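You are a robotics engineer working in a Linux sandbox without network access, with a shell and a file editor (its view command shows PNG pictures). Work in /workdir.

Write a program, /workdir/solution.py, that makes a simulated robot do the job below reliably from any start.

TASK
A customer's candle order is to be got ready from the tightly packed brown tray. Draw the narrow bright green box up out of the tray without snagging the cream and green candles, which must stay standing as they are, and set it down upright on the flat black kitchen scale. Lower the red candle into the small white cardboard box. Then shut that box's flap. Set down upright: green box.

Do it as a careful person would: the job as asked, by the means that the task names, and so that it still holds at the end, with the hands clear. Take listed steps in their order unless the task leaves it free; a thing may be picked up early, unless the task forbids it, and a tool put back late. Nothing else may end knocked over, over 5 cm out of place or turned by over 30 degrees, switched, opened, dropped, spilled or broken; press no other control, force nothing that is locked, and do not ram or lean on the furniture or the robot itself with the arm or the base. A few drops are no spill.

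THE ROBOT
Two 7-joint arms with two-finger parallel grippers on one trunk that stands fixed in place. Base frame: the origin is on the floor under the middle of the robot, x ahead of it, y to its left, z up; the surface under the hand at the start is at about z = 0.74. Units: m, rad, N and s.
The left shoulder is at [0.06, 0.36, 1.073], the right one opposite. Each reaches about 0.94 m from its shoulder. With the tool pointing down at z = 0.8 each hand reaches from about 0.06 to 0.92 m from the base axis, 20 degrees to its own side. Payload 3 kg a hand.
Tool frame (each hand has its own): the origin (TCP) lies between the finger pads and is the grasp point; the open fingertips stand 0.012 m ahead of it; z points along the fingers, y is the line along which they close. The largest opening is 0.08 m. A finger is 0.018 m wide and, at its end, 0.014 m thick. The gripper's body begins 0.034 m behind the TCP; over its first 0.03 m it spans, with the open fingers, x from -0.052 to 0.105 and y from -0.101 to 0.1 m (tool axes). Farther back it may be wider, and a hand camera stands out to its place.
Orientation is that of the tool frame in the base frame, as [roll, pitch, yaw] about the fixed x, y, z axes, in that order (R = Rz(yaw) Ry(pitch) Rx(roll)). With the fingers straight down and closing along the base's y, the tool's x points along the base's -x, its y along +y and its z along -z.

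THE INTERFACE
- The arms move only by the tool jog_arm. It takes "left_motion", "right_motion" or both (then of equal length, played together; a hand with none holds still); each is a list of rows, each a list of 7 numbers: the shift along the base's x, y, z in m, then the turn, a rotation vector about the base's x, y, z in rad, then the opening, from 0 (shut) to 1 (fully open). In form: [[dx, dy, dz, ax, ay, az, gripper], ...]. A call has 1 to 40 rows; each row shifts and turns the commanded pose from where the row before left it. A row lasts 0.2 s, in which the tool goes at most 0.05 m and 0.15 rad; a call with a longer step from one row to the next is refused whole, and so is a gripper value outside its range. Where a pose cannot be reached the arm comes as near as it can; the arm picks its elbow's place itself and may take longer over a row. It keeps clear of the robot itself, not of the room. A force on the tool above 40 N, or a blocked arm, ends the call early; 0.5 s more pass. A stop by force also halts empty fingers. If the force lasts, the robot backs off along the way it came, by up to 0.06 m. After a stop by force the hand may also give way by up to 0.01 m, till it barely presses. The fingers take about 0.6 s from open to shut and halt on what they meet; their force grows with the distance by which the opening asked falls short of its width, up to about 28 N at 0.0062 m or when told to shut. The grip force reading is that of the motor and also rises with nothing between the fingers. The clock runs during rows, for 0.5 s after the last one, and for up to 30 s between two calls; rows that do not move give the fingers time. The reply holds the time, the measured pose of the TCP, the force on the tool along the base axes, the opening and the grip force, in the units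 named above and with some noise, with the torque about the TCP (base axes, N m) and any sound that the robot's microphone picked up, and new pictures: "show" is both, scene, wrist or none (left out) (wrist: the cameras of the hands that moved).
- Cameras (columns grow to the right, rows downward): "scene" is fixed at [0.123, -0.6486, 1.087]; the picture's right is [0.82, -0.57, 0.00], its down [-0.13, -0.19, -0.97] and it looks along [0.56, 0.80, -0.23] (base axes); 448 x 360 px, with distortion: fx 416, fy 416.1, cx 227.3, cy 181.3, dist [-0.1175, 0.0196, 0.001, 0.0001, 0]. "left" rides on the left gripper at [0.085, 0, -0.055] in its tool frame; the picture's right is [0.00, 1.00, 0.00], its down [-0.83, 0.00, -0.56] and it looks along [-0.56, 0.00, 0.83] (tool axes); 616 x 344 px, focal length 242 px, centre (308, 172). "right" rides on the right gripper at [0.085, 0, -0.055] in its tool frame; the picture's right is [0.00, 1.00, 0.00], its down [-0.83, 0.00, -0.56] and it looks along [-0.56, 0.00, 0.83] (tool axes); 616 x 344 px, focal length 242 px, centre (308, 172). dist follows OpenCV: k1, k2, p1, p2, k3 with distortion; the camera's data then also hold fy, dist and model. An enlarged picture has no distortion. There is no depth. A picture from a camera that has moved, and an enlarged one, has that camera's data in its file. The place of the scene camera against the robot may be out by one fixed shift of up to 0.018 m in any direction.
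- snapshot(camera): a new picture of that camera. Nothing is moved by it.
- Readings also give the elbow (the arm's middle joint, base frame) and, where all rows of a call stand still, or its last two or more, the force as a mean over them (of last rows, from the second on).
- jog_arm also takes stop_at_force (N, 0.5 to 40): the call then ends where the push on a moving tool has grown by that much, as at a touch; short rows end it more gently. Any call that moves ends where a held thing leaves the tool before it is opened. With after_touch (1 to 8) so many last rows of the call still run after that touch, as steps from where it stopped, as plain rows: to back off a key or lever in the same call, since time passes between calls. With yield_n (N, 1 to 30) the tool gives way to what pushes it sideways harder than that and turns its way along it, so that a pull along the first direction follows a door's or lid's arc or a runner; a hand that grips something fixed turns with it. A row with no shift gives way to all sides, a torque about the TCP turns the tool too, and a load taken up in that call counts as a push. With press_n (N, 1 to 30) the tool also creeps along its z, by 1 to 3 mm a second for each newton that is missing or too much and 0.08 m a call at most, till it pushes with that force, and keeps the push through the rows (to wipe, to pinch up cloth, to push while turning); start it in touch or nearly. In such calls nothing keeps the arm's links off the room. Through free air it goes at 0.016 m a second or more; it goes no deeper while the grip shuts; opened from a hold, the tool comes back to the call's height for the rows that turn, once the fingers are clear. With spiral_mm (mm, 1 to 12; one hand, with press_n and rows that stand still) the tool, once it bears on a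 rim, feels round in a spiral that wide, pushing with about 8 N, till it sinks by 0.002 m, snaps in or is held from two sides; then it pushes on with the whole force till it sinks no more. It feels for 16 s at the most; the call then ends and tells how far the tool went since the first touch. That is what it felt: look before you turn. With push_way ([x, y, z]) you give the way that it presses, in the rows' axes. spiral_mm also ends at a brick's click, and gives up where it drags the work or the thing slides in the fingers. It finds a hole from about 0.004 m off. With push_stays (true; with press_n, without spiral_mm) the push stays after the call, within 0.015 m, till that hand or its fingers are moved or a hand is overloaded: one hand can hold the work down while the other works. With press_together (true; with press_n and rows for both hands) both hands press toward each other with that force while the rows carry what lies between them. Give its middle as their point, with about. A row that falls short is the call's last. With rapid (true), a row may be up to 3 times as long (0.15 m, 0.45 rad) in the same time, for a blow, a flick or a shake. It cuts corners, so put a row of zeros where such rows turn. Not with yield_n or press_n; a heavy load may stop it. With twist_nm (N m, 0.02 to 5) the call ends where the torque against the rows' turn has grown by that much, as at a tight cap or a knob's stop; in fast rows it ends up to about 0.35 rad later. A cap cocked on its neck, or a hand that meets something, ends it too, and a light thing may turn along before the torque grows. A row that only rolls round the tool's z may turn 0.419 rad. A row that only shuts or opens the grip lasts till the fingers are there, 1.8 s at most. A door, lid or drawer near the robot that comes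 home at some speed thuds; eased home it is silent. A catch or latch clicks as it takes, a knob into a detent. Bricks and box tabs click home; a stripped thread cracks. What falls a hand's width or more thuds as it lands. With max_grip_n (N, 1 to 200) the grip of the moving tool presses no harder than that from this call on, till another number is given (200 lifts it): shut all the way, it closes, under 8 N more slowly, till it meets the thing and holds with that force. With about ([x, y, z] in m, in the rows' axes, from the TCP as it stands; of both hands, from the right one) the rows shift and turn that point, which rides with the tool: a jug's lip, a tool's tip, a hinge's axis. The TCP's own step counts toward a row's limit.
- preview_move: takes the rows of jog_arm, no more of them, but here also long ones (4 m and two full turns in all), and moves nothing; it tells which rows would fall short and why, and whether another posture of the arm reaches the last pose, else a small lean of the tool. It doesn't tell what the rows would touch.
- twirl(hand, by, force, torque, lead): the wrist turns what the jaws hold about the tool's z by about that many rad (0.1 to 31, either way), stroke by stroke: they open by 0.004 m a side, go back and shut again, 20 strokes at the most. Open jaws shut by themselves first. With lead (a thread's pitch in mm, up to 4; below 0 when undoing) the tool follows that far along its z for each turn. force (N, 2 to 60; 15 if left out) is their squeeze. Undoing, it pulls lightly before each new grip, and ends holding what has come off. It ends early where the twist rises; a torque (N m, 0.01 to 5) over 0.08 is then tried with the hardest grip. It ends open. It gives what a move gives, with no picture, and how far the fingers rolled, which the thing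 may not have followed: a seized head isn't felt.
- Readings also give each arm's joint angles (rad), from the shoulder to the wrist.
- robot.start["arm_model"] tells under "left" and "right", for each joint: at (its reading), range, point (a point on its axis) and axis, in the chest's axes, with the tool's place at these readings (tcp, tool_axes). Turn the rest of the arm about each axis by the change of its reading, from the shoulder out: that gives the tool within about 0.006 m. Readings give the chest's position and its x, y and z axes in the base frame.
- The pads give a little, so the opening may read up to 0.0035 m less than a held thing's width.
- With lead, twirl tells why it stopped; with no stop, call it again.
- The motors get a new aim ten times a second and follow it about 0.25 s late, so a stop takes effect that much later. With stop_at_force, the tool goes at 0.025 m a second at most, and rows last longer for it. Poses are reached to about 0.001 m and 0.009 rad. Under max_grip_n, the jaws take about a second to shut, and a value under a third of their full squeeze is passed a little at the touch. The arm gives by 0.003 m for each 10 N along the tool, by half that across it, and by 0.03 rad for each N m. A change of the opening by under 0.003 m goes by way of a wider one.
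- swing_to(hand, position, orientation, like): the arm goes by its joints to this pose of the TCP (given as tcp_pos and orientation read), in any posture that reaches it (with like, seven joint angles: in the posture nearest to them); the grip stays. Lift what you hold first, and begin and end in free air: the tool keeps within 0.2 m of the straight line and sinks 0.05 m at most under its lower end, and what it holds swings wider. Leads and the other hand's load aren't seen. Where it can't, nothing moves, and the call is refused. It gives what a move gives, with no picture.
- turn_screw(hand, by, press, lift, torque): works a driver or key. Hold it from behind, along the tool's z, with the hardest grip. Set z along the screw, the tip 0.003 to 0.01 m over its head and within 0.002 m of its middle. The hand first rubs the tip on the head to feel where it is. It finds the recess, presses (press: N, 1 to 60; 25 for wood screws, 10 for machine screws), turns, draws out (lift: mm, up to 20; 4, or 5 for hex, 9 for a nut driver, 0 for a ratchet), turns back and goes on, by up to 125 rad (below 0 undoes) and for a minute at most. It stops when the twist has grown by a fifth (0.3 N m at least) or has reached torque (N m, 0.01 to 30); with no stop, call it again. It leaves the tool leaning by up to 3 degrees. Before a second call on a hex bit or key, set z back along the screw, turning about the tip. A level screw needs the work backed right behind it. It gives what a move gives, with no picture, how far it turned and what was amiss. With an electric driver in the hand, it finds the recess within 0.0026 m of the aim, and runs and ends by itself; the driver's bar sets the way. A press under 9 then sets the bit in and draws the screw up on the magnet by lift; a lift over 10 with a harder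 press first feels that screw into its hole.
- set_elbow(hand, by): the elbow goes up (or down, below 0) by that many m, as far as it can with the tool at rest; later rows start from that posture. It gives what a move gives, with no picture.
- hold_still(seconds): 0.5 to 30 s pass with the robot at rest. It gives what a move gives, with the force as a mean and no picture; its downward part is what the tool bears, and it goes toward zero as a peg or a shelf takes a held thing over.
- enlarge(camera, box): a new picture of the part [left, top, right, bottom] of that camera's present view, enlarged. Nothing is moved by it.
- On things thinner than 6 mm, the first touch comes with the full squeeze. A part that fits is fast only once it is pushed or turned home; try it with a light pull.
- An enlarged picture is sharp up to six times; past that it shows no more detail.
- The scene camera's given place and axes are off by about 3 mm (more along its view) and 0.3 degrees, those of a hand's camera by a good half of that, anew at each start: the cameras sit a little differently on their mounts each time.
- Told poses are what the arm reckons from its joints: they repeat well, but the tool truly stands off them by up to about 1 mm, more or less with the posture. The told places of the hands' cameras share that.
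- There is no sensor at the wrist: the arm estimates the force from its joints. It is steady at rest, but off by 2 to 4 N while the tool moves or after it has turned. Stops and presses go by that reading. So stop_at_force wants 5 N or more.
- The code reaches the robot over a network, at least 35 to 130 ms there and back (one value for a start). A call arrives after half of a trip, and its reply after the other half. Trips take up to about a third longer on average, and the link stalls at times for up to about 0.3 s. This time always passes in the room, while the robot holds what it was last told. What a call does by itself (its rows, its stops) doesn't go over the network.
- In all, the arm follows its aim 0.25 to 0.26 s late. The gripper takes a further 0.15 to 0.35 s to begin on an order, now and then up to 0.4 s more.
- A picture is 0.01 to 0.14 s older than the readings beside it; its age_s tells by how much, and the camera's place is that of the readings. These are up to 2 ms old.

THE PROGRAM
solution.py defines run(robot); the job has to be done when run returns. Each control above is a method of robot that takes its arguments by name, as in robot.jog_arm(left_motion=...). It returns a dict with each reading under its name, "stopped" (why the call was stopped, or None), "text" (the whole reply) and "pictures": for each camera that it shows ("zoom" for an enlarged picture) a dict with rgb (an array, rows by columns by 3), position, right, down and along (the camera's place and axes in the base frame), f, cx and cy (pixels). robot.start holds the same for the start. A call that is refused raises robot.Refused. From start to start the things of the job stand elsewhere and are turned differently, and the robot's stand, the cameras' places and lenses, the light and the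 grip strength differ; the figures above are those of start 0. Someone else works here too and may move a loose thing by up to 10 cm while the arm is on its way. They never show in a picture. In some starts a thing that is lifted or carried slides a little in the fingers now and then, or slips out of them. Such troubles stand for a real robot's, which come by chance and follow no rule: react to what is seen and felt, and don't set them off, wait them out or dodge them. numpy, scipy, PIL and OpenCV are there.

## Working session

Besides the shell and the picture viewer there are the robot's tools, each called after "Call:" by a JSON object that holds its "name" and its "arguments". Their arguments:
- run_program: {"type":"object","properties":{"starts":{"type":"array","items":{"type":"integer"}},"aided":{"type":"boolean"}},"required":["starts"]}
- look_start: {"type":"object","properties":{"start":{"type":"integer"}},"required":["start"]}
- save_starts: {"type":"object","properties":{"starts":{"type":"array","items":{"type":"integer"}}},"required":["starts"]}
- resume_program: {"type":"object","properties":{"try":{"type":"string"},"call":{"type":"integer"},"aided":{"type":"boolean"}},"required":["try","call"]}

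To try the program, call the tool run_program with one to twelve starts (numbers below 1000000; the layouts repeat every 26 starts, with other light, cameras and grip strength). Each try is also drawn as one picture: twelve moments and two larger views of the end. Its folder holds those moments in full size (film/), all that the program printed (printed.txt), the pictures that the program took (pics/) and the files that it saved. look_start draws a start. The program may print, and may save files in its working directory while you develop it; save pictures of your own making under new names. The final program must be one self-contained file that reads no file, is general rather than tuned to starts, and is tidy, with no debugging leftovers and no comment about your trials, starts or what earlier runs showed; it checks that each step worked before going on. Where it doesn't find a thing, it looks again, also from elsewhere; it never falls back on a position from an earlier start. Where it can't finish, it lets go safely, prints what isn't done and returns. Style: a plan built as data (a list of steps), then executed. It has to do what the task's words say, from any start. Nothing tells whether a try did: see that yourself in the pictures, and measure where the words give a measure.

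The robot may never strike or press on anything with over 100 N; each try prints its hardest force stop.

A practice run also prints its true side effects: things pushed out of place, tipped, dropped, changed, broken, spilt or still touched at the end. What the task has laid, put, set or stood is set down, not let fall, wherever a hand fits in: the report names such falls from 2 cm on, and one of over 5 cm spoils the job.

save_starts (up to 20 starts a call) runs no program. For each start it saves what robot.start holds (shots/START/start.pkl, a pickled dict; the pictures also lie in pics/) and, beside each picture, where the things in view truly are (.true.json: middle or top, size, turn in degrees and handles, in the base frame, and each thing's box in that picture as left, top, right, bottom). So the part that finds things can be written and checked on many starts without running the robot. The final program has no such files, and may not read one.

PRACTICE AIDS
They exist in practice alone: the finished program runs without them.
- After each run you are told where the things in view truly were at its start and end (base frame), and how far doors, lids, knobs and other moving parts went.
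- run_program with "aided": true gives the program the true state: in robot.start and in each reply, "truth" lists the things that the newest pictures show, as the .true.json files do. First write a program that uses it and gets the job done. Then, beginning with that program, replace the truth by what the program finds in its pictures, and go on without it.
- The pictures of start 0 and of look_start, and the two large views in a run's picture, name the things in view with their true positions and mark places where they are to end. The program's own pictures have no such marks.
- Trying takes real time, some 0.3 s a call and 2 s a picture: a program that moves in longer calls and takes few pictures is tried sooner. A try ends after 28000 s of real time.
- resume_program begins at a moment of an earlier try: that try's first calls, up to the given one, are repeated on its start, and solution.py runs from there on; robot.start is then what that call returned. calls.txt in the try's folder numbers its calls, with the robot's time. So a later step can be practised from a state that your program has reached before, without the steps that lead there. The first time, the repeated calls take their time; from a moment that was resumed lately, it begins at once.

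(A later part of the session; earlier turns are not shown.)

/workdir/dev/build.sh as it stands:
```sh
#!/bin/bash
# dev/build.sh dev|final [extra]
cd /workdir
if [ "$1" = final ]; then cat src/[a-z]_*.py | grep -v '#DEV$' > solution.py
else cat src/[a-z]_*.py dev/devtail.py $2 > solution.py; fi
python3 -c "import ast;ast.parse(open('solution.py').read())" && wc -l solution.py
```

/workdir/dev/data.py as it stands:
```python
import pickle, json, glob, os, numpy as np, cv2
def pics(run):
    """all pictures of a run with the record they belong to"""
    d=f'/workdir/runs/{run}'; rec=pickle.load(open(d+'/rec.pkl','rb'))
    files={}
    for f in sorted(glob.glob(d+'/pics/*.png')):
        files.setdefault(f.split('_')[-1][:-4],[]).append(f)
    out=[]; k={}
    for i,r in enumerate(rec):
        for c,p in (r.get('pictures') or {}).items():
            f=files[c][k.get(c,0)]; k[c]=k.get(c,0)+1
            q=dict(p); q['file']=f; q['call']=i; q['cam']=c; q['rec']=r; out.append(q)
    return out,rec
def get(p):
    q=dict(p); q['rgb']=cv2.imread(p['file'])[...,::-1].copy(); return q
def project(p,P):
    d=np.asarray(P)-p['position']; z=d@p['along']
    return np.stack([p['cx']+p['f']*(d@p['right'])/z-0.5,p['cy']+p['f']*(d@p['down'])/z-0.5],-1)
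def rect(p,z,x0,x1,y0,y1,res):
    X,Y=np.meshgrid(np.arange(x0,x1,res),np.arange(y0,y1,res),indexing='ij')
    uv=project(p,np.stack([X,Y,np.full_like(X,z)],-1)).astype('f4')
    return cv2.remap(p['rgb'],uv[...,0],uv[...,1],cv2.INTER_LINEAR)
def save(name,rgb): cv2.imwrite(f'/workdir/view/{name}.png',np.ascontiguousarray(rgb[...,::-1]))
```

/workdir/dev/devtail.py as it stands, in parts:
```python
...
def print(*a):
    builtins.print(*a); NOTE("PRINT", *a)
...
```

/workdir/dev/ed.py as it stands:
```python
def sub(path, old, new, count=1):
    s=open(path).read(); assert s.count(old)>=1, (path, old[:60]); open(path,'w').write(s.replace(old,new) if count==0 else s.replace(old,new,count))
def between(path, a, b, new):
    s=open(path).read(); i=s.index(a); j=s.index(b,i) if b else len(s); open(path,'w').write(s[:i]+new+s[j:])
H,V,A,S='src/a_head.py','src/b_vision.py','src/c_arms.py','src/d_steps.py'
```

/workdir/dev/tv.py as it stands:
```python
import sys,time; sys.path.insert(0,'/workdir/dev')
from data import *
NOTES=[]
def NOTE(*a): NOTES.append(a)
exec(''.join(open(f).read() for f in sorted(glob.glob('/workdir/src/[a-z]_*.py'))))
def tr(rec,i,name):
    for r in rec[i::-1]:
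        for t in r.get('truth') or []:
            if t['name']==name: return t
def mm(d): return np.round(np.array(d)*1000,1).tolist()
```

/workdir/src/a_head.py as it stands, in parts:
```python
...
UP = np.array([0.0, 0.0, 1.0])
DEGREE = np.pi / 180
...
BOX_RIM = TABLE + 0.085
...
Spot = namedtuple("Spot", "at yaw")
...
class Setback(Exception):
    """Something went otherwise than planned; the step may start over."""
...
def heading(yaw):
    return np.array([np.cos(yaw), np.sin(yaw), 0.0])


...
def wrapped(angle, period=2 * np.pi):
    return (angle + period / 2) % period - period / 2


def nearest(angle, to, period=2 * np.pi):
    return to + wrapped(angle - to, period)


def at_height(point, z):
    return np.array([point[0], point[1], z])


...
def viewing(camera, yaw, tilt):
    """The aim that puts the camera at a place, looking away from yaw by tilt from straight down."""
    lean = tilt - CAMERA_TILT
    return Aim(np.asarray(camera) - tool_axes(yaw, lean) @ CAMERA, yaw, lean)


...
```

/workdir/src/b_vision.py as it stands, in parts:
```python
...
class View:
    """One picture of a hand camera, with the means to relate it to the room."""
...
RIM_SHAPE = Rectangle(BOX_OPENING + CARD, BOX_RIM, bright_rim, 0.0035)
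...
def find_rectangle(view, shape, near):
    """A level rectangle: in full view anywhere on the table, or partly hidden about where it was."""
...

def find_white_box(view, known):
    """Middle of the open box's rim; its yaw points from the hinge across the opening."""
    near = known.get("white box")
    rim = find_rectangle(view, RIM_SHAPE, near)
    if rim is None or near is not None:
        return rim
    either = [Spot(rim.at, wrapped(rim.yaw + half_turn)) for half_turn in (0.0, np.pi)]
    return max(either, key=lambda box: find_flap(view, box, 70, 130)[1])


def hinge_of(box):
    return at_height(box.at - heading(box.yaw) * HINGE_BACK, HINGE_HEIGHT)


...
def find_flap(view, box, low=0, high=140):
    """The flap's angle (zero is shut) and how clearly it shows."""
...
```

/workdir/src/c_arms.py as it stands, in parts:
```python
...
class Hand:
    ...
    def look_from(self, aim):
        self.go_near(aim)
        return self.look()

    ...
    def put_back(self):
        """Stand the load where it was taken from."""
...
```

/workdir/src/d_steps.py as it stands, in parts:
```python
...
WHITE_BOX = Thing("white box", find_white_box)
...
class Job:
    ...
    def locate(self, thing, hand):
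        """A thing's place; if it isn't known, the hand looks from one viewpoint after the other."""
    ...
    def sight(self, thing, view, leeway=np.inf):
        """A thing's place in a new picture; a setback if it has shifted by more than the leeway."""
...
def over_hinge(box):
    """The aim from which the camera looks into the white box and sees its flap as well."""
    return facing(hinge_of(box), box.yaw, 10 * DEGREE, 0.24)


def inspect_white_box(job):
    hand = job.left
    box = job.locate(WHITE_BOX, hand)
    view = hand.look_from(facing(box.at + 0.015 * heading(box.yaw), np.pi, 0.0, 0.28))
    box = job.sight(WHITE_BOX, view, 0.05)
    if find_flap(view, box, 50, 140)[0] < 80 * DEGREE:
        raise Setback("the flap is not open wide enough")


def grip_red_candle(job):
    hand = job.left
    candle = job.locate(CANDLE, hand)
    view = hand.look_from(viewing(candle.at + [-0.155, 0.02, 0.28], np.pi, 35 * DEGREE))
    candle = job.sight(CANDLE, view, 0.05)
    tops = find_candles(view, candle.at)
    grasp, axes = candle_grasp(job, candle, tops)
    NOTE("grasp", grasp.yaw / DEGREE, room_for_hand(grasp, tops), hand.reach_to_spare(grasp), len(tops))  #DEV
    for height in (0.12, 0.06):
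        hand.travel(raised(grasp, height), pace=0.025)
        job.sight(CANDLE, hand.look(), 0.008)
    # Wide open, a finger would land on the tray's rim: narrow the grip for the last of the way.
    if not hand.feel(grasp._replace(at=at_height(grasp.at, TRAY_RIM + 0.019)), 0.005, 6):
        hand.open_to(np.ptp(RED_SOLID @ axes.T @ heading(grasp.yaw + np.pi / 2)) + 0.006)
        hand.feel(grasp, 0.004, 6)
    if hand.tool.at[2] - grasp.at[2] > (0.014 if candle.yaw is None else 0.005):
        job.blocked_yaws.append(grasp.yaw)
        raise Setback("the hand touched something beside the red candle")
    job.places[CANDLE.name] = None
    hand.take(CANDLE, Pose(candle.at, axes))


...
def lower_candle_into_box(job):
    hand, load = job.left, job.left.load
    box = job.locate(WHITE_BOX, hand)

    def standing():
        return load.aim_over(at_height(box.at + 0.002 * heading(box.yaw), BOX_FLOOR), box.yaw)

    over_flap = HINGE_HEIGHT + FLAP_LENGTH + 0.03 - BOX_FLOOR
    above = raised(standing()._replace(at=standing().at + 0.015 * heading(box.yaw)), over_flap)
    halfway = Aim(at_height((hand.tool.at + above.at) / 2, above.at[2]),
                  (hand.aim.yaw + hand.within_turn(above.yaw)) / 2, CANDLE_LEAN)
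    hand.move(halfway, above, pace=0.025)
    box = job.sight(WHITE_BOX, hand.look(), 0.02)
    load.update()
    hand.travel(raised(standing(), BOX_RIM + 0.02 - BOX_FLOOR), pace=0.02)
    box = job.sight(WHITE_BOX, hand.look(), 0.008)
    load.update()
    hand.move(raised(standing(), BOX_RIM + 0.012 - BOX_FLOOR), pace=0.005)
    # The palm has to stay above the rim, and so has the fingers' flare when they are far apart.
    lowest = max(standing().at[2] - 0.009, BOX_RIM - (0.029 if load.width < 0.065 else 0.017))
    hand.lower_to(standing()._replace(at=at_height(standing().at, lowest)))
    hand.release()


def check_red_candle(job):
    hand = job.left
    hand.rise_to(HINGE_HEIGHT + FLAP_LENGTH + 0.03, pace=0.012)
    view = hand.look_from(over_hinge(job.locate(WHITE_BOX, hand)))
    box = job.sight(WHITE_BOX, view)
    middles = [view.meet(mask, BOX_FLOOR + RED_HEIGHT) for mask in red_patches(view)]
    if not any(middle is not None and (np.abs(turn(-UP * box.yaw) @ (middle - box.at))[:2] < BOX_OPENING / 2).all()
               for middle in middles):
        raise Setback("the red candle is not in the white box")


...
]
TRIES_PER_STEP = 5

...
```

```bash
cd /workdir && cat > dev/t15.py <<'EOF'
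exec(open('/workdir/dev/tv.py').read())
from multiprocessing import Pool
cv2.setNumThreads(1)
def one(a):
    d,i=a
    P,rec=pics(os.path.basename(d)); p=P[i]
    v=View(get(p)); t=tr(rec,len(rec)-1,'small white box'); NOTES.clear()
    rim=find_rectangle(v,RIM_SHAPE,None); q=NOTES[-1][1]
    true=Spot(at_height(t['centre'],BOX_RIM),8*DEGREE)
    rel=mm(v.position[:2]-true.at[:2])
    if rim is None: e=None; box=true
    else: e=mm(rim.at[:2]-true.at[:2]); box=Spot(rim.at,nearest(rim.yaw,true.yaw,np.pi))
    out=[]
    for lo in (70,80,86):
        a,b=find_flap(v,box,lo,130),find_flap(v,Spot(box.at,box.yaw+np.pi),lo,130)
        out.append('%3.0f %.2f/%3.0f %.2f %s'%(a[0]/DEGREE,a[1],b[0]/DEGREE,b[1],'FLIP' if b[1]>a[1] else '    '))
    return '%s %2d rel %-16s q %.2f e %-14s '%(d[-7:],p['call'],np.round(rel),q,e)+' | '.join(out)
jobs=[]
for d in sorted(glob.glob('/workdir/runs/015_*')):
    P,rec=pics(os.path.basename(d))
    jobs+=[(d,i) for i,p in enumerate(P) if p['cam']=='left' and p['call']>0]
with Pool(4) as pool:
    for l in pool.map(one,jobs): print(l)
EOF
python3 dev/t15.py
```

```text
start30  6 rel [-126. -144.]    q 0.33 e None            96 0.74/ 70 0.00      |  96 0.74/ 80 0.00      |  96 0.74/ 86 0.00     
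start30  8 rel [-125.  -44.]    q 0.34 e None            94 0.78/ 70 0.00      |  94 0.78/ 80 0.00      |  94 0.78/ 86 0.00     
start30 10 rel [-125.   76.]    q 0.33 e None            96 0.75/ 70 0.00      |  96 0.75/ 80 0.00      |  96 0.75/ 86 0.00     
start30 12 rel [-65.  74.]      q 0.69 e [-3.7, -0.5]    92 0.65/ 72 0.49      |  92 0.65/ 80 0.24      |  92 0.65/ 86 0.20     
start30 14 rel [-66. -44.]      q 0.75 e [-3.7, -0.5]    90 0.65/ 70 0.58      |  90 0.65/ 80 0.39      |  90 0.65/ 86 0.23     
start30 16 rel [ -66. -144.]    q 0.58 e [-1.4, 0.0]     92 0.64/ 70 0.34      |  92 0.64/ 84 0.26      |  92 0.64/ 86 0.24     
start30 18 rel [  -5. -144.]    q 0.75 e [-2.8, 0.8]     92 0.71/ 78 0.37      |  92 0.71/ 80 0.36      |  92 0.71/110 0.26     
start30 20 rel [ -6. -45.]      q 0.78 e [-3.3, 0.3]     92 0.77/ 72 0.63      |  92 0.77/ 80 0.58      |  92 0.77/ 96 0.47     
start30 22 rel [-5. 76.]        q 0.81 e [-3.7, -0.0]    92 0.77/ 78 0.62      |  92 0.77/ 80 0.60      |  92 0.77/ 90 0.31     
start30 24 rel [55. 76.]        q 0.81 e [-3.6, -0.5]    90 0.79/ 92 0.70      |  90 0.79/ 92 0.70      |  90 0.79/ 92 0.70     
start30 26 rel [ 55. -44.]      q 0.80 e [-3.3, 0.3]     92 0.82/ 88 0.69      |  92 0.82/ 88 0.69      |  92 0.82/ 88 0.69     
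start30 28 rel [  55. -144.]    q 0.78 e [-2.9, 1.3]     92 0.80/ 86 0.43      |  92 0.80/ 86 0.43      |  92 0.80/ 86 0.43     
start30 30 rel [  87. -144.]    q 0.79 e [-2.8, 0.8]     92 0.81/ 90 0.40      |  92 0.81/ 90 0.40      |  92 0.81/ 90 0.40     
start30 32 rel [114. -44.]      q 0.76 e [-3.7, 0.2]     92 0.86/100 0.68      |  92 0.86/100 0.68      |  92 0.86/100 0.68     
start30 34 rel [115.  75.]      q 0.81 e [-4.2, 0.1]     92 0.80/100 0.64      |  92 0.80/100 0.64      |  92 0.80/100 0.64     
start30 36 rel [154.  75.]      q 0.81 e [-4.1, -0.6]    70 0.39/106 0.64 FLIP |  80 0.25/106 0.64 FLIP |  88 0.23/106 0.64 FLIP
start31  6 rel [ -74. -146.]    q 0.35 e None            94 0.63/ 82 0.15      |  94 0.63/ 82 0.15      |  94 0.63/ 86 0.15     
start31  8 rel [-75. -45.]      q 0.56 e None            92 0.68/ 70 0.41      |  92 0.68/ 82 0.09      |  92 0.68/ 86 0.05     
start31 10 rel [-75.  76.]      q 0.71 e [-0.7, -1.4]    92 0.62/ 70 0.42      |  92 0.62/ 80 0.12      |  92 0.62/ 86 0.08     
start31 12 rel [-15.  74.]      q 0.80 e [0.6, -1.3]     92 0.75/ 74 0.57      |  92 0.75/ 80 0.52      |  92 0.75/ 90 0.30     
start31 14 rel [-15. -44.]      q 0.75 e [0.5, -0.8]     90 0.73/ 70 0.63      |  90 0.73/ 80 0.51      |  90 0.73/ 90 0.46     
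start31 16 rel [ -14. -145.]    q 0.71 e [0.1, -0.0]     92 0.67/ 76 0.36      |  92 0.67/106 0.27      |  92 0.67/106 0.27     
start31 18 rel [  45. -144.]    q 0.74 e [-0.3, -0.6]    92 0.76/ 84 0.40      |  92 0.76/ 84 0.40      |  92 0.76/ 86 0.39     
start31 20 rel [ 44. -44.]      q 0.76 e [-0.2, -1.1]    92 0.80/ 86 0.70      |  92 0.80/ 86 0.70      |  92 0.80/ 86 0.70     
start31 22 rel [46. 75.]        q 0.80 e [0.3, -1.3]     92 0.80/ 92 0.66      |  92 0.80/ 92 0.66      |  92 0.80/ 92 0.66     
start31 24 rel [105.  75.]      q 0.79 e [0.3, -1.3]     92 0.80/ 98 0.61      |  92 0.80/ 98 0.61      |  92 0.80/ 98 0.61     
start31 26 rel [106. -45.]      q 0.75 e [-0.3, -0.6]    92 0.84/ 98 0.67      |  92 0.84/ 98 0.67      |  92 0.84/ 98 0.67     
start31 28 rel [ 105. -145.]    q 0.77 e [-0.8, -0.7]    92 0.81/ 96 0.39      |  92 0.81/ 96 0.39      |  92 0.81/ 96 0.39     
start31 30 rel [ 137. -145.]    q 0.76 e [-1.3, -0.7]    88 0.58/ 98 0.40      |  88 0.58/ 98 0.40      |  88 0.58/ 98 0.40     
start31 32 rel [165. -45.]      q 0.74 e [-0.7, -1.2]    70 0.35/108 0.60 FLIP |  80 0.24/108 0.60 FLIP |  86 0.18/108 0.60 FLIP
start31 34 rel [166.  75.]      q 0.79 e [-0.2, -1.4]    70 0.28/108 0.64 FLIP |  88 0.17/108 0.64 FLIP |  88 0.17/108 0.64 FLIP
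start31 36 rel [204.  75.]      q 0.39 e None            70 0.00/112 0.61 FLIP |  80 0.00/112 0.61 FLIP |  86 0.00/112 0.61 FLIP
start33  6 rel [-125. -145.]    q 0.34 e None            96 0.75/ 70 0.00      |  96 0.75/ 80 0.00      |  96 0.75/ 86 0.00     
start33  8 rel [-125.  -44.]    q 0.33 e None            94 0.81/ 70 0.00      |  94 0.81/ 80 0.00      |  94 0.81/ 86 0.00     
start33 10 rel [-124.   76.]    q 0.35 e None            94 0.81/ 70 0.00      |  94 0.81/ 80 0.00      |  94 0.81/ 86 0.00     
start33 12 rel [-64.  74.]      q 0.71 e [-0.7, -0.1]    92 0.64/ 72 0.52      |  92 0.64/ 80 0.24      |  92 0.64/ 86 0.18     
start33 14 rel [-65. -45.]      q 0.78 e [-2.1, 0.9]     90 0.67/ 70 0.61      |  90 0.67/ 80 0.36      |  90 0.67/ 86 0.21     
start33 16 rel [ -65. -144.]    q 0.58 e [-1.1, 1.1]     92 0.65/ 70 0.31      |  92 0.65/ 82 0.30      |  92 0.65/ 86 0.29     
start33 18 rel [  -4. -144.]    q 0.78 e [-2.9, 1.3]     92 0.74/ 80 0.41      |  92 0.74/ 80 0.41      |  92 0.74/110 0.28     
start33 20 rel [ -4. -45.]      q 0.80 e [-2.5, 0.4]     92 0.80/ 74 0.68      |  92 0.80/ 80 0.66      |  92 0.80/ 96 0.48     
start33 22 rel [-5. 75.]        q 0.84 e [-1.9, -0.3]    92 0.81/ 76 0.63      |  92 0.81/ 80 0.63      |  92 0.81/ 90 0.36     
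start33 24 rel [56. 75.]        q 0.84 e [-2.4, -0.4]    90 0.81/ 90 0.70      |  90 0.81/ 90 0.70      |  90 0.81/ 90 0.70     
start33 26 rel [ 55. -44.]      q 0.82 e [-2.8, 0.4]     92 0.84/ 90 0.72      |  92 0.84/ 90 0.72      |  92 0.84/ 90 0.72     
start33 28 rel [  56. -145.]    q 0.81 e [-2.8, 0.8]     92 0.81/ 86 0.44      |  92 0.81/ 86 0.44      |  92 0.81/ 86 0.44     
start33 30 rel [  87. -145.]    q 0.81 e [-2.8, 0.9]     92 0.84/ 94 0.47      |  92 0.84/ 94 0.47      |  92 0.84/ 94 0.47     
start33 32 rel [115. -43.]      q 0.80 e [-3.2, 0.3]     90 0.87/100 0.70      |  90 0.87/100 0.70      |  90 0.87/100 0.70     
start33 34 rel [115.  75.]      q 0.84 e [-1.9, -0.3]    92 0.82/102 0.66      |  92 0.82/102 0.66      |  92 0.82/102 0.66     
start33 36 rel [153.  75.]      q 0.82 e [-2.6, -0.9]    72 0.39/106 0.64 FLIP |  82 0.30/106 0.64 FLIP |  90 0.27/106 0.64 FLIP
start38  6 rel [ -76. -146.]    q 0.37 e None            94 0.65/ 82 0.17      |  94 0.65/ 82 0.17      |  94 0.65/ 86 0.15     
start38  8 rel [-75. -43.]      q 0.61 e [-0.1, -1.8]    92 0.66/ 70 0.43      |  92 0.66/ 80 0.11      |  92 0.66/ 86 0.04     
start38 10 rel [-76.  75.]      q 0.72 e [-1.9, -2.1]    92 0.64/ 70 0.43      |  92 0.64/ 80 0.13      |  92 0.64/ 86 0.08     
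start38 12 rel [-14.  75.]      q 0.81 e [-0.6, -1.9]    92 0.79/ 74 0.57      |  92 0.79/ 80 0.53      |  92 0.79/ 88 0.30     
start38 14 rel [-16. -45.]      q 0.77 e [-0.7, -1.4]    90 0.75/ 70 0.62      |  90 0.75/ 80 0.56      |  90 0.75/ 90 0.45     
start38 16 rel [ -15. -144.]    q 0.74 e [-0.7, -1.4]    92 0.69/ 78 0.37      |  92 0.69/106 0.28      |  92 0.69/106 0.28     
start38 18 rel [  45. -144.]    q 0.76 e [-1.2, -1.2]    92 0.78/ 84 0.42      |  92 0.78/ 84 0.42      |  92 0.78/ 86 0.39     
start38 20 rel [ 45. -44.]      q 0.80 e [-0.7, -1.4]    92 0.79/ 86 0.68      |  92 0.79/ 86 0.68      |  92 0.79/ 86 0.68     
start38 22 rel [45. 75.]        q 0.82 e [-0.6, -1.9]    92 0.81/ 88 0.67      |  92 0.81/ 88 0.67      |  92 0.81/ 88 0.67     
start38 24 rel [105.  75.]      q 0.82 e [-0.6, -1.9]    92 0.80/100 0.61      |  92 0.80/100 0.61      |  92 0.80/100 0.61     
start38 26 rel [105. -45.]      q 0.77 e [-0.6, -1.9]    92 0.85/ 98 0.68      |  92 0.85/ 98 0.68      |  92 0.85/ 98 0.68     
start38 28 rel [ 105. -144.]    q 0.78 e [-0.7, -1.4]    92 0.83/ 94 0.41      |  92 0.83/ 94 0.41      |  92 0.83/ 94 0.41     
start38 30 rel [ 136. -145.]    q 0.78 e [-1.3, -0.7]    88 0.66/ 98 0.43      |  88 0.66/ 98 0.43      |  88 0.66/ 98 0.43     
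start38 32 rel [164. -43.]      q 0.75 e [-1.2, -1.5]    70 0.38/108 0.63 FLIP |  80 0.26/108 0.63 FLIP |  86 0.20/108 0.63 FLIP
start38 34 rel [165.  74.]      q 0.81 e [-0.6, -1.9]    72 0.23/106 0.64 FLIP |  86 0.15/106 0.64 FLIP |  86 0.15/106 0.64 FLIP
start38 36 rel [203.  75.]      q 0.40 e None            70 0.00/114 0.60 FLIP |  80 0.00/114 0.60 FLIP |  86 0.00/114 0.60 FLIP
```

```bash
cd /workdir && python3 - <<'EOF'
exec(open('dev/ed.py').read())
between(V,'def find_white_box(view, known):','def hinge_of','''def find_white_box(view, known):
    """Middle of the open box's rim; its yaw points across the opening."""
    return find_rectangle(view, RIM_SHAPE, known.get("white box"))


''')
between(S,'def inspect_white_box(job):','def grip_red_candle','''def inspect_white_box(job):
    """Look in from beyond the box's end, where the flap stands out; its yaw then points away from the hinge."""
    hand = job.left
    rim = job.locate(WHITE_BOX, hand)
    end = heading(nearest(rim.yaw + np.pi / 2, -np.pi / 2, np.pi))
    view = hand.look_from(viewing(rim.at + 0.12 * end + 0.32 * UP, np.pi, 0.0))
    rim = job.sight(WHITE_BOX, view)
    either = (rim, Spot(rim.at, wrapped(rim.yaw + np.pi)))
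    box = job.places[WHITE_BOX.name] = max(either, key=lambda way: find_flap(view, way, 50, 140)[1])
    if find_flap(view, box, 50, 140)[0] < 80 * DEGREE:
        raise Setback("the flap is not open wide enough")
    return box


''')
sub(S,'''    hand, load = job.left, job.left.load
    box = job.locate(WHITE_BOX, hand)
''','''    hand, load, box = job.left, job.left.load, job.places[WHITE_BOX.name]
    if box is None:
        hand.put_back()
        raise Setback("the white box has to be looked for with an empty hand")
''')
sub(S,'over_hinge(job.locate(WHITE_BOX, hand))','over_hinge(job.places[WHITE_BOX.name] or inspect_white_box(job))',0)
EOF
grep -n "DROP" -A75 runs/014_start50/log.txt | cut -c1-210 | head -90
```

```text
109:    PRINT DROP
110-    PRINT lift the red candle: dropped on purpose
111-    STEP grip the red candle
112-56 jog_ 86.4 l [0.5959, 0.1405, 1.1099] w0.0800 F[-0.6, 1.8, -0.5]   
113-57 snap  left   
114-    solid 0.800
115-    solid 0.885
116-    locate red candle (0.6727 0.0346 0.774 | -115.5)
117-58 jog_ 88.6 l [0.6033, 0.0544, 1.0008] w0.0800 F[-0.7, 1.1, 0.2]   
118-59 snap  left   
119-    solid 0.800
120-    solid 0.945
121-    sight red candle (0.6740 0.0342 0.774 | -115.4)
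122-    grasp 154.574 -0.012 0.152 4
123-60 jog_ 91.6 l [0.6743, 0.0342, 0.9087] w0.0800 F[-1.1, 2.0, -0.4]   
124-61 snap  left   
125-    solid 0.800
126-    solid 0.873
127-    sight red candle (0.6745 0.0332 0.774 | -115.7)
128-62 jog_ 93.5 l [0.6739, 0.0346, 0.8486] w0.0800 F[-0.5, 1.6, 0.5]   
129-63 snap  left   
130-    solid 0.800
131-    solid 0.821
132-    sight red candle (0.6746 0.0326 0.774 | -116.4)
133-64 jog_ 95.2 l [0.6737, 0.0342, 0.8454] w0.0800 F[-0.2, 0.5, -0.7] stopped in row 3 (left hand): the force on the tool changed by as much  
134-    PRINT grip the red candle: the hand touched something beside the red candle
135-65 jog_ 98.6 l [0.6737, 0.0342, 1.0007] w0.0800 F[0.1, -0.8, -2.0]   
136-    STEP grip the red candle
137-66 jog_ 100.4 l [0.6059, 0.053, 1.0005] w0.0800 F[0.5, -1.1, 0.4]   
138-67 snap  left   
139-    solid 0.800
140-    solid 0.940
141-    sight red candle (0.6739 0.0344 0.774 | -115.1)
142-    grasp 64.860 -0.010 0.106 4
143-68 jog_ 105.8 l [0.6735, 0.0338, 0.8993] w0.0800 F[-0.9, -0.4, 2.2]   
144-69 snap  left   
145-    solid 0.800
146-    solid 0.630
147-    sight red candle (0.6700 0.0300 0.774 | -116.7)
148-70 jog_ 108.1 l [0.6744, 0.0349, 0.8391] w0.0800 F[-1.8, -0.2, 0.7]   
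149-71 snap  left   
150-    solid 0.800
151-    solid 0.714
152-    sight red candle (0.6718 0.0332 0.774 | 62.6)
153-72 jog_ 110.5 l [0.6737, 0.0342, 0.8088] w0.0800 F[-0.5, 0.9, 1.1]   
154-73 jog_ 112.5 l [0.6737, 0.0343, 0.8087] w0.0659 F[-0.3, 1.4, 0.6]   
155-74 jog_ 114.2 l [0.6741, 0.0339, 0.7959] w0.0659 F[0.0, -1.6, -0.4] stopped in row 6 (left hand): the force on the tool changed by as much  
156-    PRINT grip the red candle: the hand touched something beside the red candle
157-75 jog_ 118.4 l [0.6736, 0.0343, 0.9995] w0.0659 F[0.5, -0.2, -0.6]   
158-    STEP grip the red candle
159-76 jog_ 122.6 l [0.6022, 0.053, 1.0004] w0.0800 F[2.1, -1.3, -0.9]   
160-77 snap  left   
161-    solid 0.800
162-    solid 0.930
163-    sight red candle (0.6738 0.0343 0.774 | -115.1)
164-    grasp 154.874 -0.012 0.153 4
165-78 jog_ 125.6 l [0.6739, 0.0344, 0.9088] w0.0800 F[2.1, -1.4, -1.2]   
166-79 snap  left   
167-    solid 0.800
168-    solid 0.819
169-    sight red candle (0.6746 0.0329 0.774 | 63.5)
170-80 jog_ 127.4 l [0.6739, 0.0342, 0.8493] w0.0800 F[2.1, -1.9, -0.4]   
171-81 snap  left   
172-    solid 0.800
173-    solid 0.858
174-    sight red candle (0.6743 0.0325 0.774 | -116.6)
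175-82 jog_ 129.0 l [0.674, 0.034, 0.8453] w0.0800 F[-0.6, 0.0, 0.1] stopped in row 3 (left hand): the force on the tool changed by as much  
176-    PRINT grip the red candle: the hand touched something beside the red candle
177-83 jog_ 132.4 l [0.6732, 0.0338, 1.0005] w0.0800 F[-0.3, 0.5, -2.7]   
178-    STEP grip the red candle
179-84 jog_ 134.2 l [0.6051, 0.0531, 1.0] w0.0800 F[1.8, -0.2, -2.2]   
180-85 snap  left   
181-    solid 0.800
182-    solid 0.951
183-    sight red candle (0.6740 0.0341 0.774 | -115.2)
184-    grasp 64.835 -0.010 0.105 4
```

```bash
cd /workdir && (echo "SEED, FAKE, DROP = 0, True, 0"; cat dev/upset.py) > /tmp/up.py; dev/build.sh dev /tmp/up.py
```

```text
1065 solution.py
```

Call:
{"name": "run_program", "arguments": {"starts": [49,47,44], "aided": true}}

```text
start 49: the program ran to its end; ended at 283 s after 165 calls; force stops 0; side effects: none; picture: runs/016_start49/film.png
truly, at the start (base frame, m): box of tea lights middle [0.76, -0.09, 0.826], turned -90.0 degrees; kitchen scale middle [0.53, -0.2, 0.749], turned 0.0 degrees; red pillar candle middle [0.76, 0.035, 0.779], turned -90.0 degrees; small white box inside top [0.495, 0.115, 0.743], turned -82.0 degrees; small white box front flap middle [0.45, 0.109, 0.864], turned to 92.0 degrees (shut 0.0, open 150.0); cream pillar candle middle [0.838, 0.056, 0.789], turned -101.0 degrees; cream pillar candle middle [0.828, -0.04, 0.789], turned -90.0 degrees; sewing machine stitch dial middle [0.637, 0.373, 0.98], turned to 0.0 degrees (shut 0.0, open 144.0); sewing machine winder spindle middle [0.69, 0.354, 1.046], turned to -0.0 degrees (shut 0.0, open 360.0); sewing machine bobbin winder middle [0.69, 0.362, 1.043], slid to 0.0 (shut 0.0, open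 0.012); sewing machine hand wheel middle [0.715, 0.291, 0.98], turned to -0.0 degrees (shut 0.0, open 360.0); sewing machine reverse button middle [0.647, 0.331, 0.875], slid to -0.0 (shut 0.0, open 0.003); sewing machine start and stop button middle [0.644, 0.376, 0.875], slid to -0.0 (shut 0.0, open 0.003); sewing machine power switch middle [0.672, 0.295, 0.825], slid to 0.0 (shut 0.0, open 0.014); small brown carton left flap middle [0.727, 0.275, 0.885], turned to 100.1 degrees (shut 0.0, open 150.0); small white box middle [0.495, 0.115, 0.782], turned -82.0 degrees
truly, at the end (base frame, m): box of tea lights middle [0.531, -0.2, 0.84], turned -93.0 degrees; kitchen scale middle [0.53, -0.2, 0.749], turned 0.0 degrees; red pillar candle middle [0.496, 0.115, 0.778], turned 99.0 degrees; small white box front flap middle [0.487, 0.114, 0.832], turned to -0.0 degrees (shut 0.0, open 150.0); cream pillar candle middle [0.838, 0.056, 0.789], turned -101.0 degrees; cream pillar candle middle [0.828, -0.04, 0.789], turned -90.0 degrees; sewing machine hand wheel middle [0.715, 0.291, 0.98], turned to -0.0 degrees (shut 0.0, open 360.0); small brown carton left flap middle [0.727, 0.275, 0.885], turned to 100.1 degrees (shut 0.0, open 150.0); sewing machine plug middle [0.533, 0.403, 0.761], turned 20.0 degrees; kitchen scale tare button middle [0.585, -0.286, 0.759], slid to -0.0 (shut 0.0, open 0.002); sewing machine middle [0.694, 0.496, 0.908], turned -86.0 degrees; keyboard Z key middle [0.623, -0.342, 0.759], slid to -0.0 (shut 0.0, open 0.003); small white box middle [0.495, 0.115, 0.782], turned -82.0 degrees; keyboard X key middle [0.623, -0.361, 0.759], slid to -0.0 (shut 0.0, open 0.003); keyboard C key middle [0.623, -0.38, 0.759], slid to -0.0 (shut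 0.0, open 0.003); keyboard space bar middle [0.603, -0.423, 0.759], slid to -0.0 (shut 0.0, open 0.003)
truly, parts that move: small white box front flap turns from 0 (shut) to 150 (open) degrees: 92 at the start, -0 to 92 on the way, -0 at the end; sewing machine stitch dial turns from 0 (shut) to 144 (open) degrees: 0 at the start, 0 to 0 on the way, 0 at the end; sewing machine winder spindle turns from 0 (shut) to 360 (open) degrees: -0 at the start, -0 to -0 on the way, -0 at the end; sewing machine bobbin winder slides from 0 (shut) to 12 (open) mm: 0 at the start, 0 to 0 on the way, 0 at the end; sewing machine hand wheel turns from 0 (shut) to 360 (open) degrees: -0 at the start, -0 to -0 on the way, -0 at the end; sewing machine reverse button slides from 0 (shut) to 3 (open) mm: -0 at the start, -0 to -0 on the way, -0 at the end; sewing machine start and stop button slides from 0 (shut) to 3 (open) mm: -0 at the start, -0 to -0 on the way, -0 at the end; sewing machine power switch slides from 0 (shut) to 14 (open) mm: 0 at the start, 0 to 0 on the way, 0 at the end
draw the green box up out of the tray: the green box has slid in the fingers
FAKE scale [12. 79.  0.]
FAKE white box [-77.  55.   0.]
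lower the red candle into the white box: the white box is no longer where it was
lower the red candle into the white box: the white box has to be looked for with an empty hand
see that the red candle is in the white box: the red candle is not in the white box
lift the red candle: the red candle has slipped out of the fingers
lift the red candle: the red candle has slipped out of the fingers
FAKE white box [ 54. -58.   0.]
reach behind the flap: the white box has been moved
done: the green box stands on the scale, the red candle is in the white box, its flap is shut

start 47: the program ran to its end; ended at 165 s after 101 calls; force stops 0; side effects: none; picture: runs/016_start47/film.png
truly, at the start (base frame, m): box of tea lights middle [0.71, -0.14, 0.826], turned -90.0 degrees; kitchen scale middle [0.48, -0.25, 0.749], turned 0.0 degrees; red pillar candle middle [0.71, -0.015, 0.779], turned -90.0 degrees; small white box inside top [0.445, 0.065, 0.743], turned -82.0 degrees; small white box front flap middle [0.4, 0.059, 0.864], turned to 92.0 degrees (shut 0.0, open 150.0); cream pillar candle middle [0.625, -0.053, 0.789], turned 52.0 degrees; cream pillar candle middle [0.801, -0.066, 0.789], turned -83.0 degrees; sewing machine stitch dial middle [0.587, 0.323, 0.98], turned to 0.0 degrees (shut 0.0, open 144.0); sewing machine winder spindle middle [0.64, 0.304, 1.046], turned to -0.0 degrees (shut 0.0, open 360.0); sewing machine bobbin winder middle [0.64, 0.312, 1.043], slid to 0.0 (shut 0.0, open 0.012); sewing machine hand wheel middle [0.665, 0.241, 0.98], turned to -0.0 degrees (shut 0.0, open 360.0); sewing machine reverse button middle [0.597, 0.281, 0.875], slid to -0.0 (shut 0.0, open 0.003); green pillar candle middle [0.642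, -0.224, 0.799], turned -90.0 degrees; cream pillar candle middle [0.71, -0.257, 0.789], turned -90.0 degrees; sewing machine start and stop button middle [0.594, 0.326, 0.875], slid to -0.0 (shut 0.0, open 0.003); small brown carton left flap middle [0.677, 0.225, 0.885], turned to 100.1 degrees (shut 0.0, open 150.0)
truly, at the end (base frame, m): box of tea lights middle [0.486, -0.247, 0.84], turned -97.0 degrees; kitchen scale middle [0.48, -0.25, 0.749], turned 0.0 degrees; red pillar candle middle [0.446, 0.065, 0.778], turned 112.0 degrees; small white box front flap middle [0.437, 0.064, 0.832], turned to -0.0 degrees (shut 0.0, open 150.0); cream pillar candle middle [0.625, -0.053, 0.789], turned 52.0 degrees; cream pillar candle middle [0.801, -0.066, 0.789], turned -84.0 degrees; sewing machine winder spindle middle [0.64, 0.304, 1.046], turned to -0.0 degrees (shut 0.0, open 360.0); sewing machine bobbin winder middle [0.64, 0.312, 1.043], slid to 0.0 (shut 0.0, open 0.012); sewing machine hand wheel middle [0.665, 0.241, 0.98], turned to -0.0 degrees (shut 0.0, open 360.0); small brown carton left flap middle [0.677, 0.225, 0.885], turned to 100.1 degrees (shut 0.0, open 150.0); sewing machine middle [0.644, 0.446, 0.908], turned -86.0 degrees; sewing machine power switch middle [0.622, 0.245, 0.825], slid to 0.0 (shut 0.0, open 0.014); sewing machine plug middle [0.483, 0.353, 0.761], turned 20.0 degrees; kitchen scale tare button middle [0.535, -0.336, 0.759], slid to -0.0 (shut 0.0, open 0.002); green pillar candle middle [0.642, -0.224, 0.799], turned -90.0 degrees; keyboard Z key middle [0.573, -0.392, 0.759], slid to -0.0 (shut 0.0, open 0.003)
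truly, parts that move: small white box front flap turns from 0 (shut) to 150 (open) degrees: 92 at the start, -0 to 92 on the way, -0 at the end; sewing machine stitch dial turns from 0 (shut) to 144 (open) degrees: 0 at the start, 0 to 0 on the way, 0 at the end; sewing machine winder spindle turns from 0 (shut) to 360 (open) degrees: -0 at the start, -0 to -0 on the way, -0 at the end; sewing machine bobbin winder slides from 0 (shut) to 12 (open) mm: 0 at the start, 0 to 0 on the way, 0 at the end; sewing machine hand wheel turns from 0 (shut) to 360 (open) degrees: -0 at the start, -0 to -0 on the way, -0 at the end; sewing machine reverse button slides from 0 (shut) to 3 (open) mm: -0 at the start, -0 to -0 on the way, -0 at the end; sewing machine start and stop button slides from 0 (shut) to 3 (open) mm: -0 at the start, -0 to -0 on the way, -0 at the end; small brown carton left flap turns from 0 (shut) to 150 (open) degrees: 100.1 at the start, 100.1 to 100.1 on the way, 100.1 at the end
draw the green box up out of the tray: the green box has slid in the fingers
FAKE scale [40. 81.  0.]
FAKE white box [ 72. -33.   0.]
lower the red candle into the white box: the white box has been moved
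FAKE white box [ 50. -61.   0.]
reach behind the flap: the white box has been moved
done: the green box stands on the scale, the red candle is in the white box, its flap is shut

start 44: the program ran to its end; ended at 131 s after 82 calls; force stops 0; side effects: none; picture: runs/016_start44/film.png
truly, at the start (base frame, m): box of tea lights middle [0.71, -0.09, 0.826], turned -90.0 degrees; kitchen scale middle [0.48, -0.2, 0.749], turned 0.0 degrees; red pillar candle middle [0.71, 0.035, 0.779], turned -90.0 degrees; small white box inside top [0.445, 0.115, 0.743], turned -82.0 degrees; small white box front flap middle [0.4, 0.109, 0.864], turned to 92.0 degrees (shut 0.0, open 150.0); cream pillar candle middle [0.621, 0.04, 0.789], turned 33.0 degrees; cream pillar candle middle [0.793, -0.022, 0.789], turned -167.0 degrees; sewing machine winder spindle middle [0.64, 0.354, 1.046], turned to -0.0 degrees (shut 0.0, open 360.0); sewing machine bobbin winder middle [0.64, 0.362, 1.043], slid to 0.0 (shut 0.0, open 0.012); sewing machine stitch dial middle [0.587, 0.373, 0.98], turned to 0.0 degrees (shut 0.0, open 144.0); sewing machine hand wheel middle [0.665, 0.291, 0.98], turned to -0.0 degrees (shut 0.0, open 360.0); sewing machine reverse button middle [0.597, 0.331, 0.875], slid to -0.0 (shut 0.0, open 0.003); green pillar candle middle [0.642, -0.174, 0.799], turned -90.0 degrees; sewing machine start and stop button middle [0.594, 0.376, 0.875], slid to -0.0 (shut 0.0, open 0.003); small brown carton left flap middle [0.677, 0.275, 0.885], turned to 100.1 degrees (shut 0.0, open 150.0); cream pillar candle middle [0.642, -0.107, 0.789], turned -90.0 degrees
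truly, at the end (base frame, m): box of tea lights middle [0.487, -0.203, 0.84], turned -93.0 degrees; kitchen scale middle [0.48, -0.2, 0.749], turned 0.0 degrees; red pillar candle middle [0.445, 0.115, 0.778], turned 140.0 degrees; small white box front flap middle [0.437, 0.114, 0.832], turned to -0.0 degrees (shut 0.0, open 150.0); cream pillar candle middle [0.621, 0.04, 0.789], turned 33.0 degrees; cream pillar candle middle [0.793, -0.022, 0.789], turned -167.0 degrees; sewing machine winder spindle middle [0.64, 0.354, 1.046], turned to -0.0 degrees (shut 0.0, open 360.0); sewing machine bobbin winder middle [0.64, 0.362, 1.043], slid to 0.0 (shut 0.0, open 0.012); sewing machine hand wheel middle [0.665, 0.291, 0.98], turned to -0.0 degrees (shut 0.0, open 360.0); small brown carton left flap middle [0.677, 0.275, 0.885], turned to 100.1 degrees (shut 0.0, open 150.0); sewing machine power switch middle [0.622, 0.295, 0.825], slid to 0.0 (shut 0.0, open 0.014); sewing machine middle [0.644, 0.496, 0.908], turned -86.0 degrees; sewing machine plug middle [0.483, 0.403, 0.761], turned 20.0 degrees; kitchen scale tare button middle [0.535, -0.286, 0.759], slid to -0.0 (shut 0.0, open 0.002); keyboard Z key middle [0.573, -0.342, 0.759], slid to -0.0 (shut 0.0, open 0.003); keyboard X key middle [0.573, -0.361, 0.759], slid to -0.0 (shut 0.0, open 0.003)
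truly, parts that move: small white box front flap turns from 0 (shut) to 150 (open) degrees: 92 at the start, -0 to 92 on the way, -0 at the end; sewing machine winder spindle turns from 0 (shut) to 360 (open) degrees: -0 at the start, -0 to -0 on the way, -0 at the end; sewing machine bobbin winder slides from 0 (shut) to 12 (open) mm: 0 at the start, 0 to 0 on the way, 0 at the end; sewing machine stitch dial turns from 0 (shut) to 144 (open) degrees: 0 at the start, 0 to 0 on the way, 0 at the end; sewing machine hand wheel turns from 0 (shut) to 360 (open) degrees: -0 at the start, -0 to -0 on the way, -0 at the end; sewing machine reverse button slides from 0 (shut) to 3 (open) mm: -0 at the start, -0 to -0 on the way, -0 at the end; sewing machine start and stop button slides from 0 (shut) to 3 (open) mm: -0 at the start, -0 to -0 on the way, -0 at the end; small brown carton left flap turns from 0 (shut) to 150 (open) degrees: 100.1 at the start, 100.1 to 100.1 on the way, 100.1 at the end
FAKE scale [ 64. -75.   0.]
FAKE white box [ 73. -45.   0.]
lower the red candle into the white box: the white box has been moved
FAKE white box [  2. -82.   0.]
reach behind the flap: the white box has been moved
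done: the green box stands on the scale, the red candle is in the white box, its flap is shut
```

```bash
cd /workdir && ls runs | tail -5 && grep -n "STEP lift the red" -A14 runs/016_start49/log.txt | cut -c1-200 | head -90; grep -n "STEP find the white box open" -A12 runs/016_start4[47]/log.txt | cut -c1-160
```

```text
015_start33
015_start38
016_start44
016_start47
016_start49
135:    STEP lift the red candle
136-69 jog_ 103.9 l [0.7587, 0.0363, 0.8074] w0.0594 F[-1.5, -0.1, -2.4]   [('ar candle', ([0.76, 0.036, 0.795], -90.0, 0))]
137-70 jog_ 107.1 l [0.7585, 0.0367, 0.9199] w0.0594 F[-2.7, 0.9, -1.8]   [('ar candle', ([0.76, 0.036, 0.907], -90.0, 1))]
138-71 snap  left   
139-    held 0.929 -0.176
140-    PRINT FAKE white box [-77.0, 55.0, 0.0]
141-    STEP lower the red candle into the white box
142-72 jog_ 113.5 l [0.4331, 0.1674, 0.9789] w0.0594 F[-3.2, 0.9, 0.5]   [('ar candle', ([0.432, 0.168, 0.966], 82.0, 0))]
143-73 snap  left   [('ar candle', ([0.432, 0.167, 0.966], 82.0, 0))]
144-    rectangle 0.410
145-    sight white box None
146-    PRINT lower the red candle into the white box: the white box is no longer where it was
147-74 jog_ 115.0 l [0.4331, 0.1674, 0.9998] w0.0594 F[-3.3, 0.6, -1.2]   [('ar candle', ([0.432, 0.167, 0.987], 82.0, 0))]
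148-    STEP lower the red candle into the white box
149-75 jog_ 121.3 l [0.7585, 0.0358, 0.9997] w0.0594 F[-0.3, 0.6, -3.0]   [('ar candle', ([0.76, 0.036, 0.987], -90.0, 1))]
--
206:    STEP lift the red candle
207-102 jog_ 174.7 l [0.7587, 0.0365, 0.8069] w0.0594 F[-1.4, -1.1, -3.4]   [('ar candle', ([0.759, 0.036, 0.794], -90.0, 0))]
208-103 jog_ 176.7 l [0.7589, 0.0372, 0.8614] w0.0000 F[-2.4, 0.3, -0.9] stopped in row 8 (left hand): the held thing left the tool; the comman  [('ar candle', ([0.758, 0.037, 0.779], -90.0, 0))]
209-    PRINT lift the red candle: the red candle has slipped out of the fingers
210-104 jog_ 178.9 l [0.7587, 0.0365, 0.8618] w0.0660 F[-2.7, -0.4, -2.4]   
211-105 jog_ 182.0 l [0.7583, 0.0369, 0.9997] w0.0660 F[-2.0, 0.2, -0.4]   
212-    STEP grip the red candle
213-106 jog_ 184.2 l [0.5963, 0.1397, 1.11] w0.0798 F[-1.9, 0.6, -0.8]   
214-107 snap  left   
215-    solid 0.938
216-    locate red candle (0.7569 0.0369 0.779 | -)
217-108 jog_ 186.1 l [0.6873, 0.0566, 1.0055] w0.0798 F[-2.1, 1.6, -0.1]   
218-109 snap  left   
219-    solid 0.960
220-    sight red candle (0.7575 0.0374 0.779 | -)
--
236:    STEP lift the red candle
237-119 jog_ 199.8 l [0.7577, 0.0374, 0.8069] w0.0594 F[1.2, -0.3, -4.3]   [('ar candle', ([0.759, 0.037, 0.794], -90.0, 0))]
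238-120 jog_ 203.4 l [0.7578, 0.0373, 0.92] w0.0000 F[-0.2, -0.6, -1.5] stopped in row 13 (left hand): the held thing left the tool; the comma  [('ar candle', ([0.758, 0.051, 0.779], -88.0, 0))]
239-    PRINT lift the red candle: the red candle has slipped out of the fingers
240-121 jog_ 205.5 l [0.7578, 0.0374, 0.92] w0.0657 F[-0.5, -0.5, -1.2]   
241-122 jog_ 207.7 l [0.7575, 0.0374, 0.9999] w0.0657 F[1.4, 1.1, -1.3]   
242-    STEP grip the red candle
243-123 jog_ 209.9 l [0.5957, 0.1407, 1.1099] w0.0795 F[0.7, 0.9, -1.9]   
244-124 snap  left   
245-    solid 0.944
246-    locate red candle (0.7572 0.0514 0.779 | -)
247-125 jog_ 211.7 l [0.6877, 0.0703, 1.0052] w0.0795 F[1.4, -1.2, -2.8]   
248-126 snap  left   
249-    solid 0.959
250-    sight red candle (0.7569 0.0521 0.779 | -)
--
266:    STEP lift the red candle
267-136 jog_ 225.2 l [0.7565, 0.0524, 0.8193] w0.0594 F[-0.4, -1.4, -3.2]   [('ar candle', ([0.758, 0.052, 0.794], -88.0, 0))]
268-137 jog_ 228.3 l [0.7567, 0.0527, 0.9317] w0.0594 F[0.5, -3.3, -2.4]   [('ar candle', ([0.758, 0.052, 0.906], -88.0, 0))]
269-138 snap  left   
270-    held 0.958 0.582
271-    STEP lower the red candle into the white box
272-139 jog_ 234.4 l [0.5123, 0.1173, 0.992] w0.0594 F[-2.0, -2.7, -0.5]   [('ar candle', ([0.511, 0.117, 0.967], 99.0, 0))]
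273-140 snap  left   
274-    rectangle 0.613
275-    sight white box (0.4964 0.1147 0.825 | 7.5)
276-141 snap  left   [('ar candle', ([0.511, 0.117, 0.966], 99.0, 0))]
277-    held 0.805 1.449
278-142 jog_ 236.7 l [0.4984, 0.1149, 0.9055] w0.0594 F[-2.5, -2.2, -2.1]   [('ar candle', ([0.497, 0.115, 0.88], 99.0, 0))]
279-143 snap  left   
280-    rectangle 0.584
runs/016_start44/log.txt:64:    STEP find the white box open
runs/016_start44/log.txt-65-33 jog_ 48.6 l [0.5962, 0.1411, 1.1108] w0.0800 F[1.0, 2.8, 0.3]   
runs/016_start44/log.txt-66-34 snap  left   
runs/016_start44/log.txt-67-    rectangle 0.759
runs/016_start44/log.txt-68-    locate white box (0.4465 0.1162 0.825 | 7.9)
runs/016_start44/log.txt-69-35 jog_ 53.0 l [0.5026, -0.0035, 1.0521] w0.0800 F[0.4, 2.8, -0.4]   
runs/016_start44/log.txt-70-36 snap  left   
runs/016_start44/log.txt-71-    rectangle 0.719
runs/016_start44/log.txt-72-    sight white box (0.4461 0.1154 0.825 | 7.9)
runs/016_start44/log.txt-73-    flap 92.000 0.726
runs/016_start44/log.txt-74-    flap 78.000 0.346
runs/016_start44/log.txt-75-    flap 92.000 0.726
runs/016_start44/log.txt-76-    STEP grip the red candle
--
runs/016_start47/log.txt:99:    STEP find the white box open
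runs/016_start47/log.txt-100-52 jog_ 82.9 l [0.5951, 0.1405, 1.1089] w0.0801 F[0.6, 0.3, 0.8]   
runs/016_start47/log.txt-101-53 snap  left   
runs/016_start47/log.txt-102-    rectangle 0.812
runs/016_start47/log.txt-103-    locate white box (0.4457 0.0669 0.825 | 7.9)
runs/016_start47/log.txt-104-54 jog_ 87.7 l [0.5027, -0.0527, 1.0526] w0.0801 F[0.5, 1.2, 1.7]   
runs/016_start47/log.txt-105-55 snap  left   
runs/016_start47/log.txt-106-    rectangle 0.765
runs/016_start47/log.txt-107-    sight white box (0.4452 0.0669 0.825 | 7.9)
runs/016_start47/log.txt-108-    flap 92.000 0.741
runs/016_start47/log.txt-109-    flap 80.000 0.382
runs/016_start47/log.txt-110-    flap 92.000 0.741
runs/016_start47/log.txt-111-    STEP grip the red candle
```

```bash
cd /workdir && sed -i 's/^TRIES_PER_STEP = 5/TRIES_PER_STEP = 6/' src/d_steps.py && dev/build.sh final && grep -n "NOTE\|DEV\|truth" solution.py; python3 -m pyflakes solution.py 2>/dev/null; awk 'length>120' solution.py; python3 - <<'EOF'
import ast,re
s=open('/workdir/solution.py').read(); t=ast.parse(s)
names=[]
for n in ast.walk(t):
    if isinstance(n,(ast.FunctionDef,ast.ClassDef)): names.append(n.name)
for n in t.body:
    if isinstance(n,ast.Assign): names+=[x.id for x in n.targets if isinstance(x,ast.Name)]
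print('used once:',[n for n in names if len(re.findall(r'\b'+n+r'\b',s))<2])
EOF
```

```text
981 solution.py
used once: []
```

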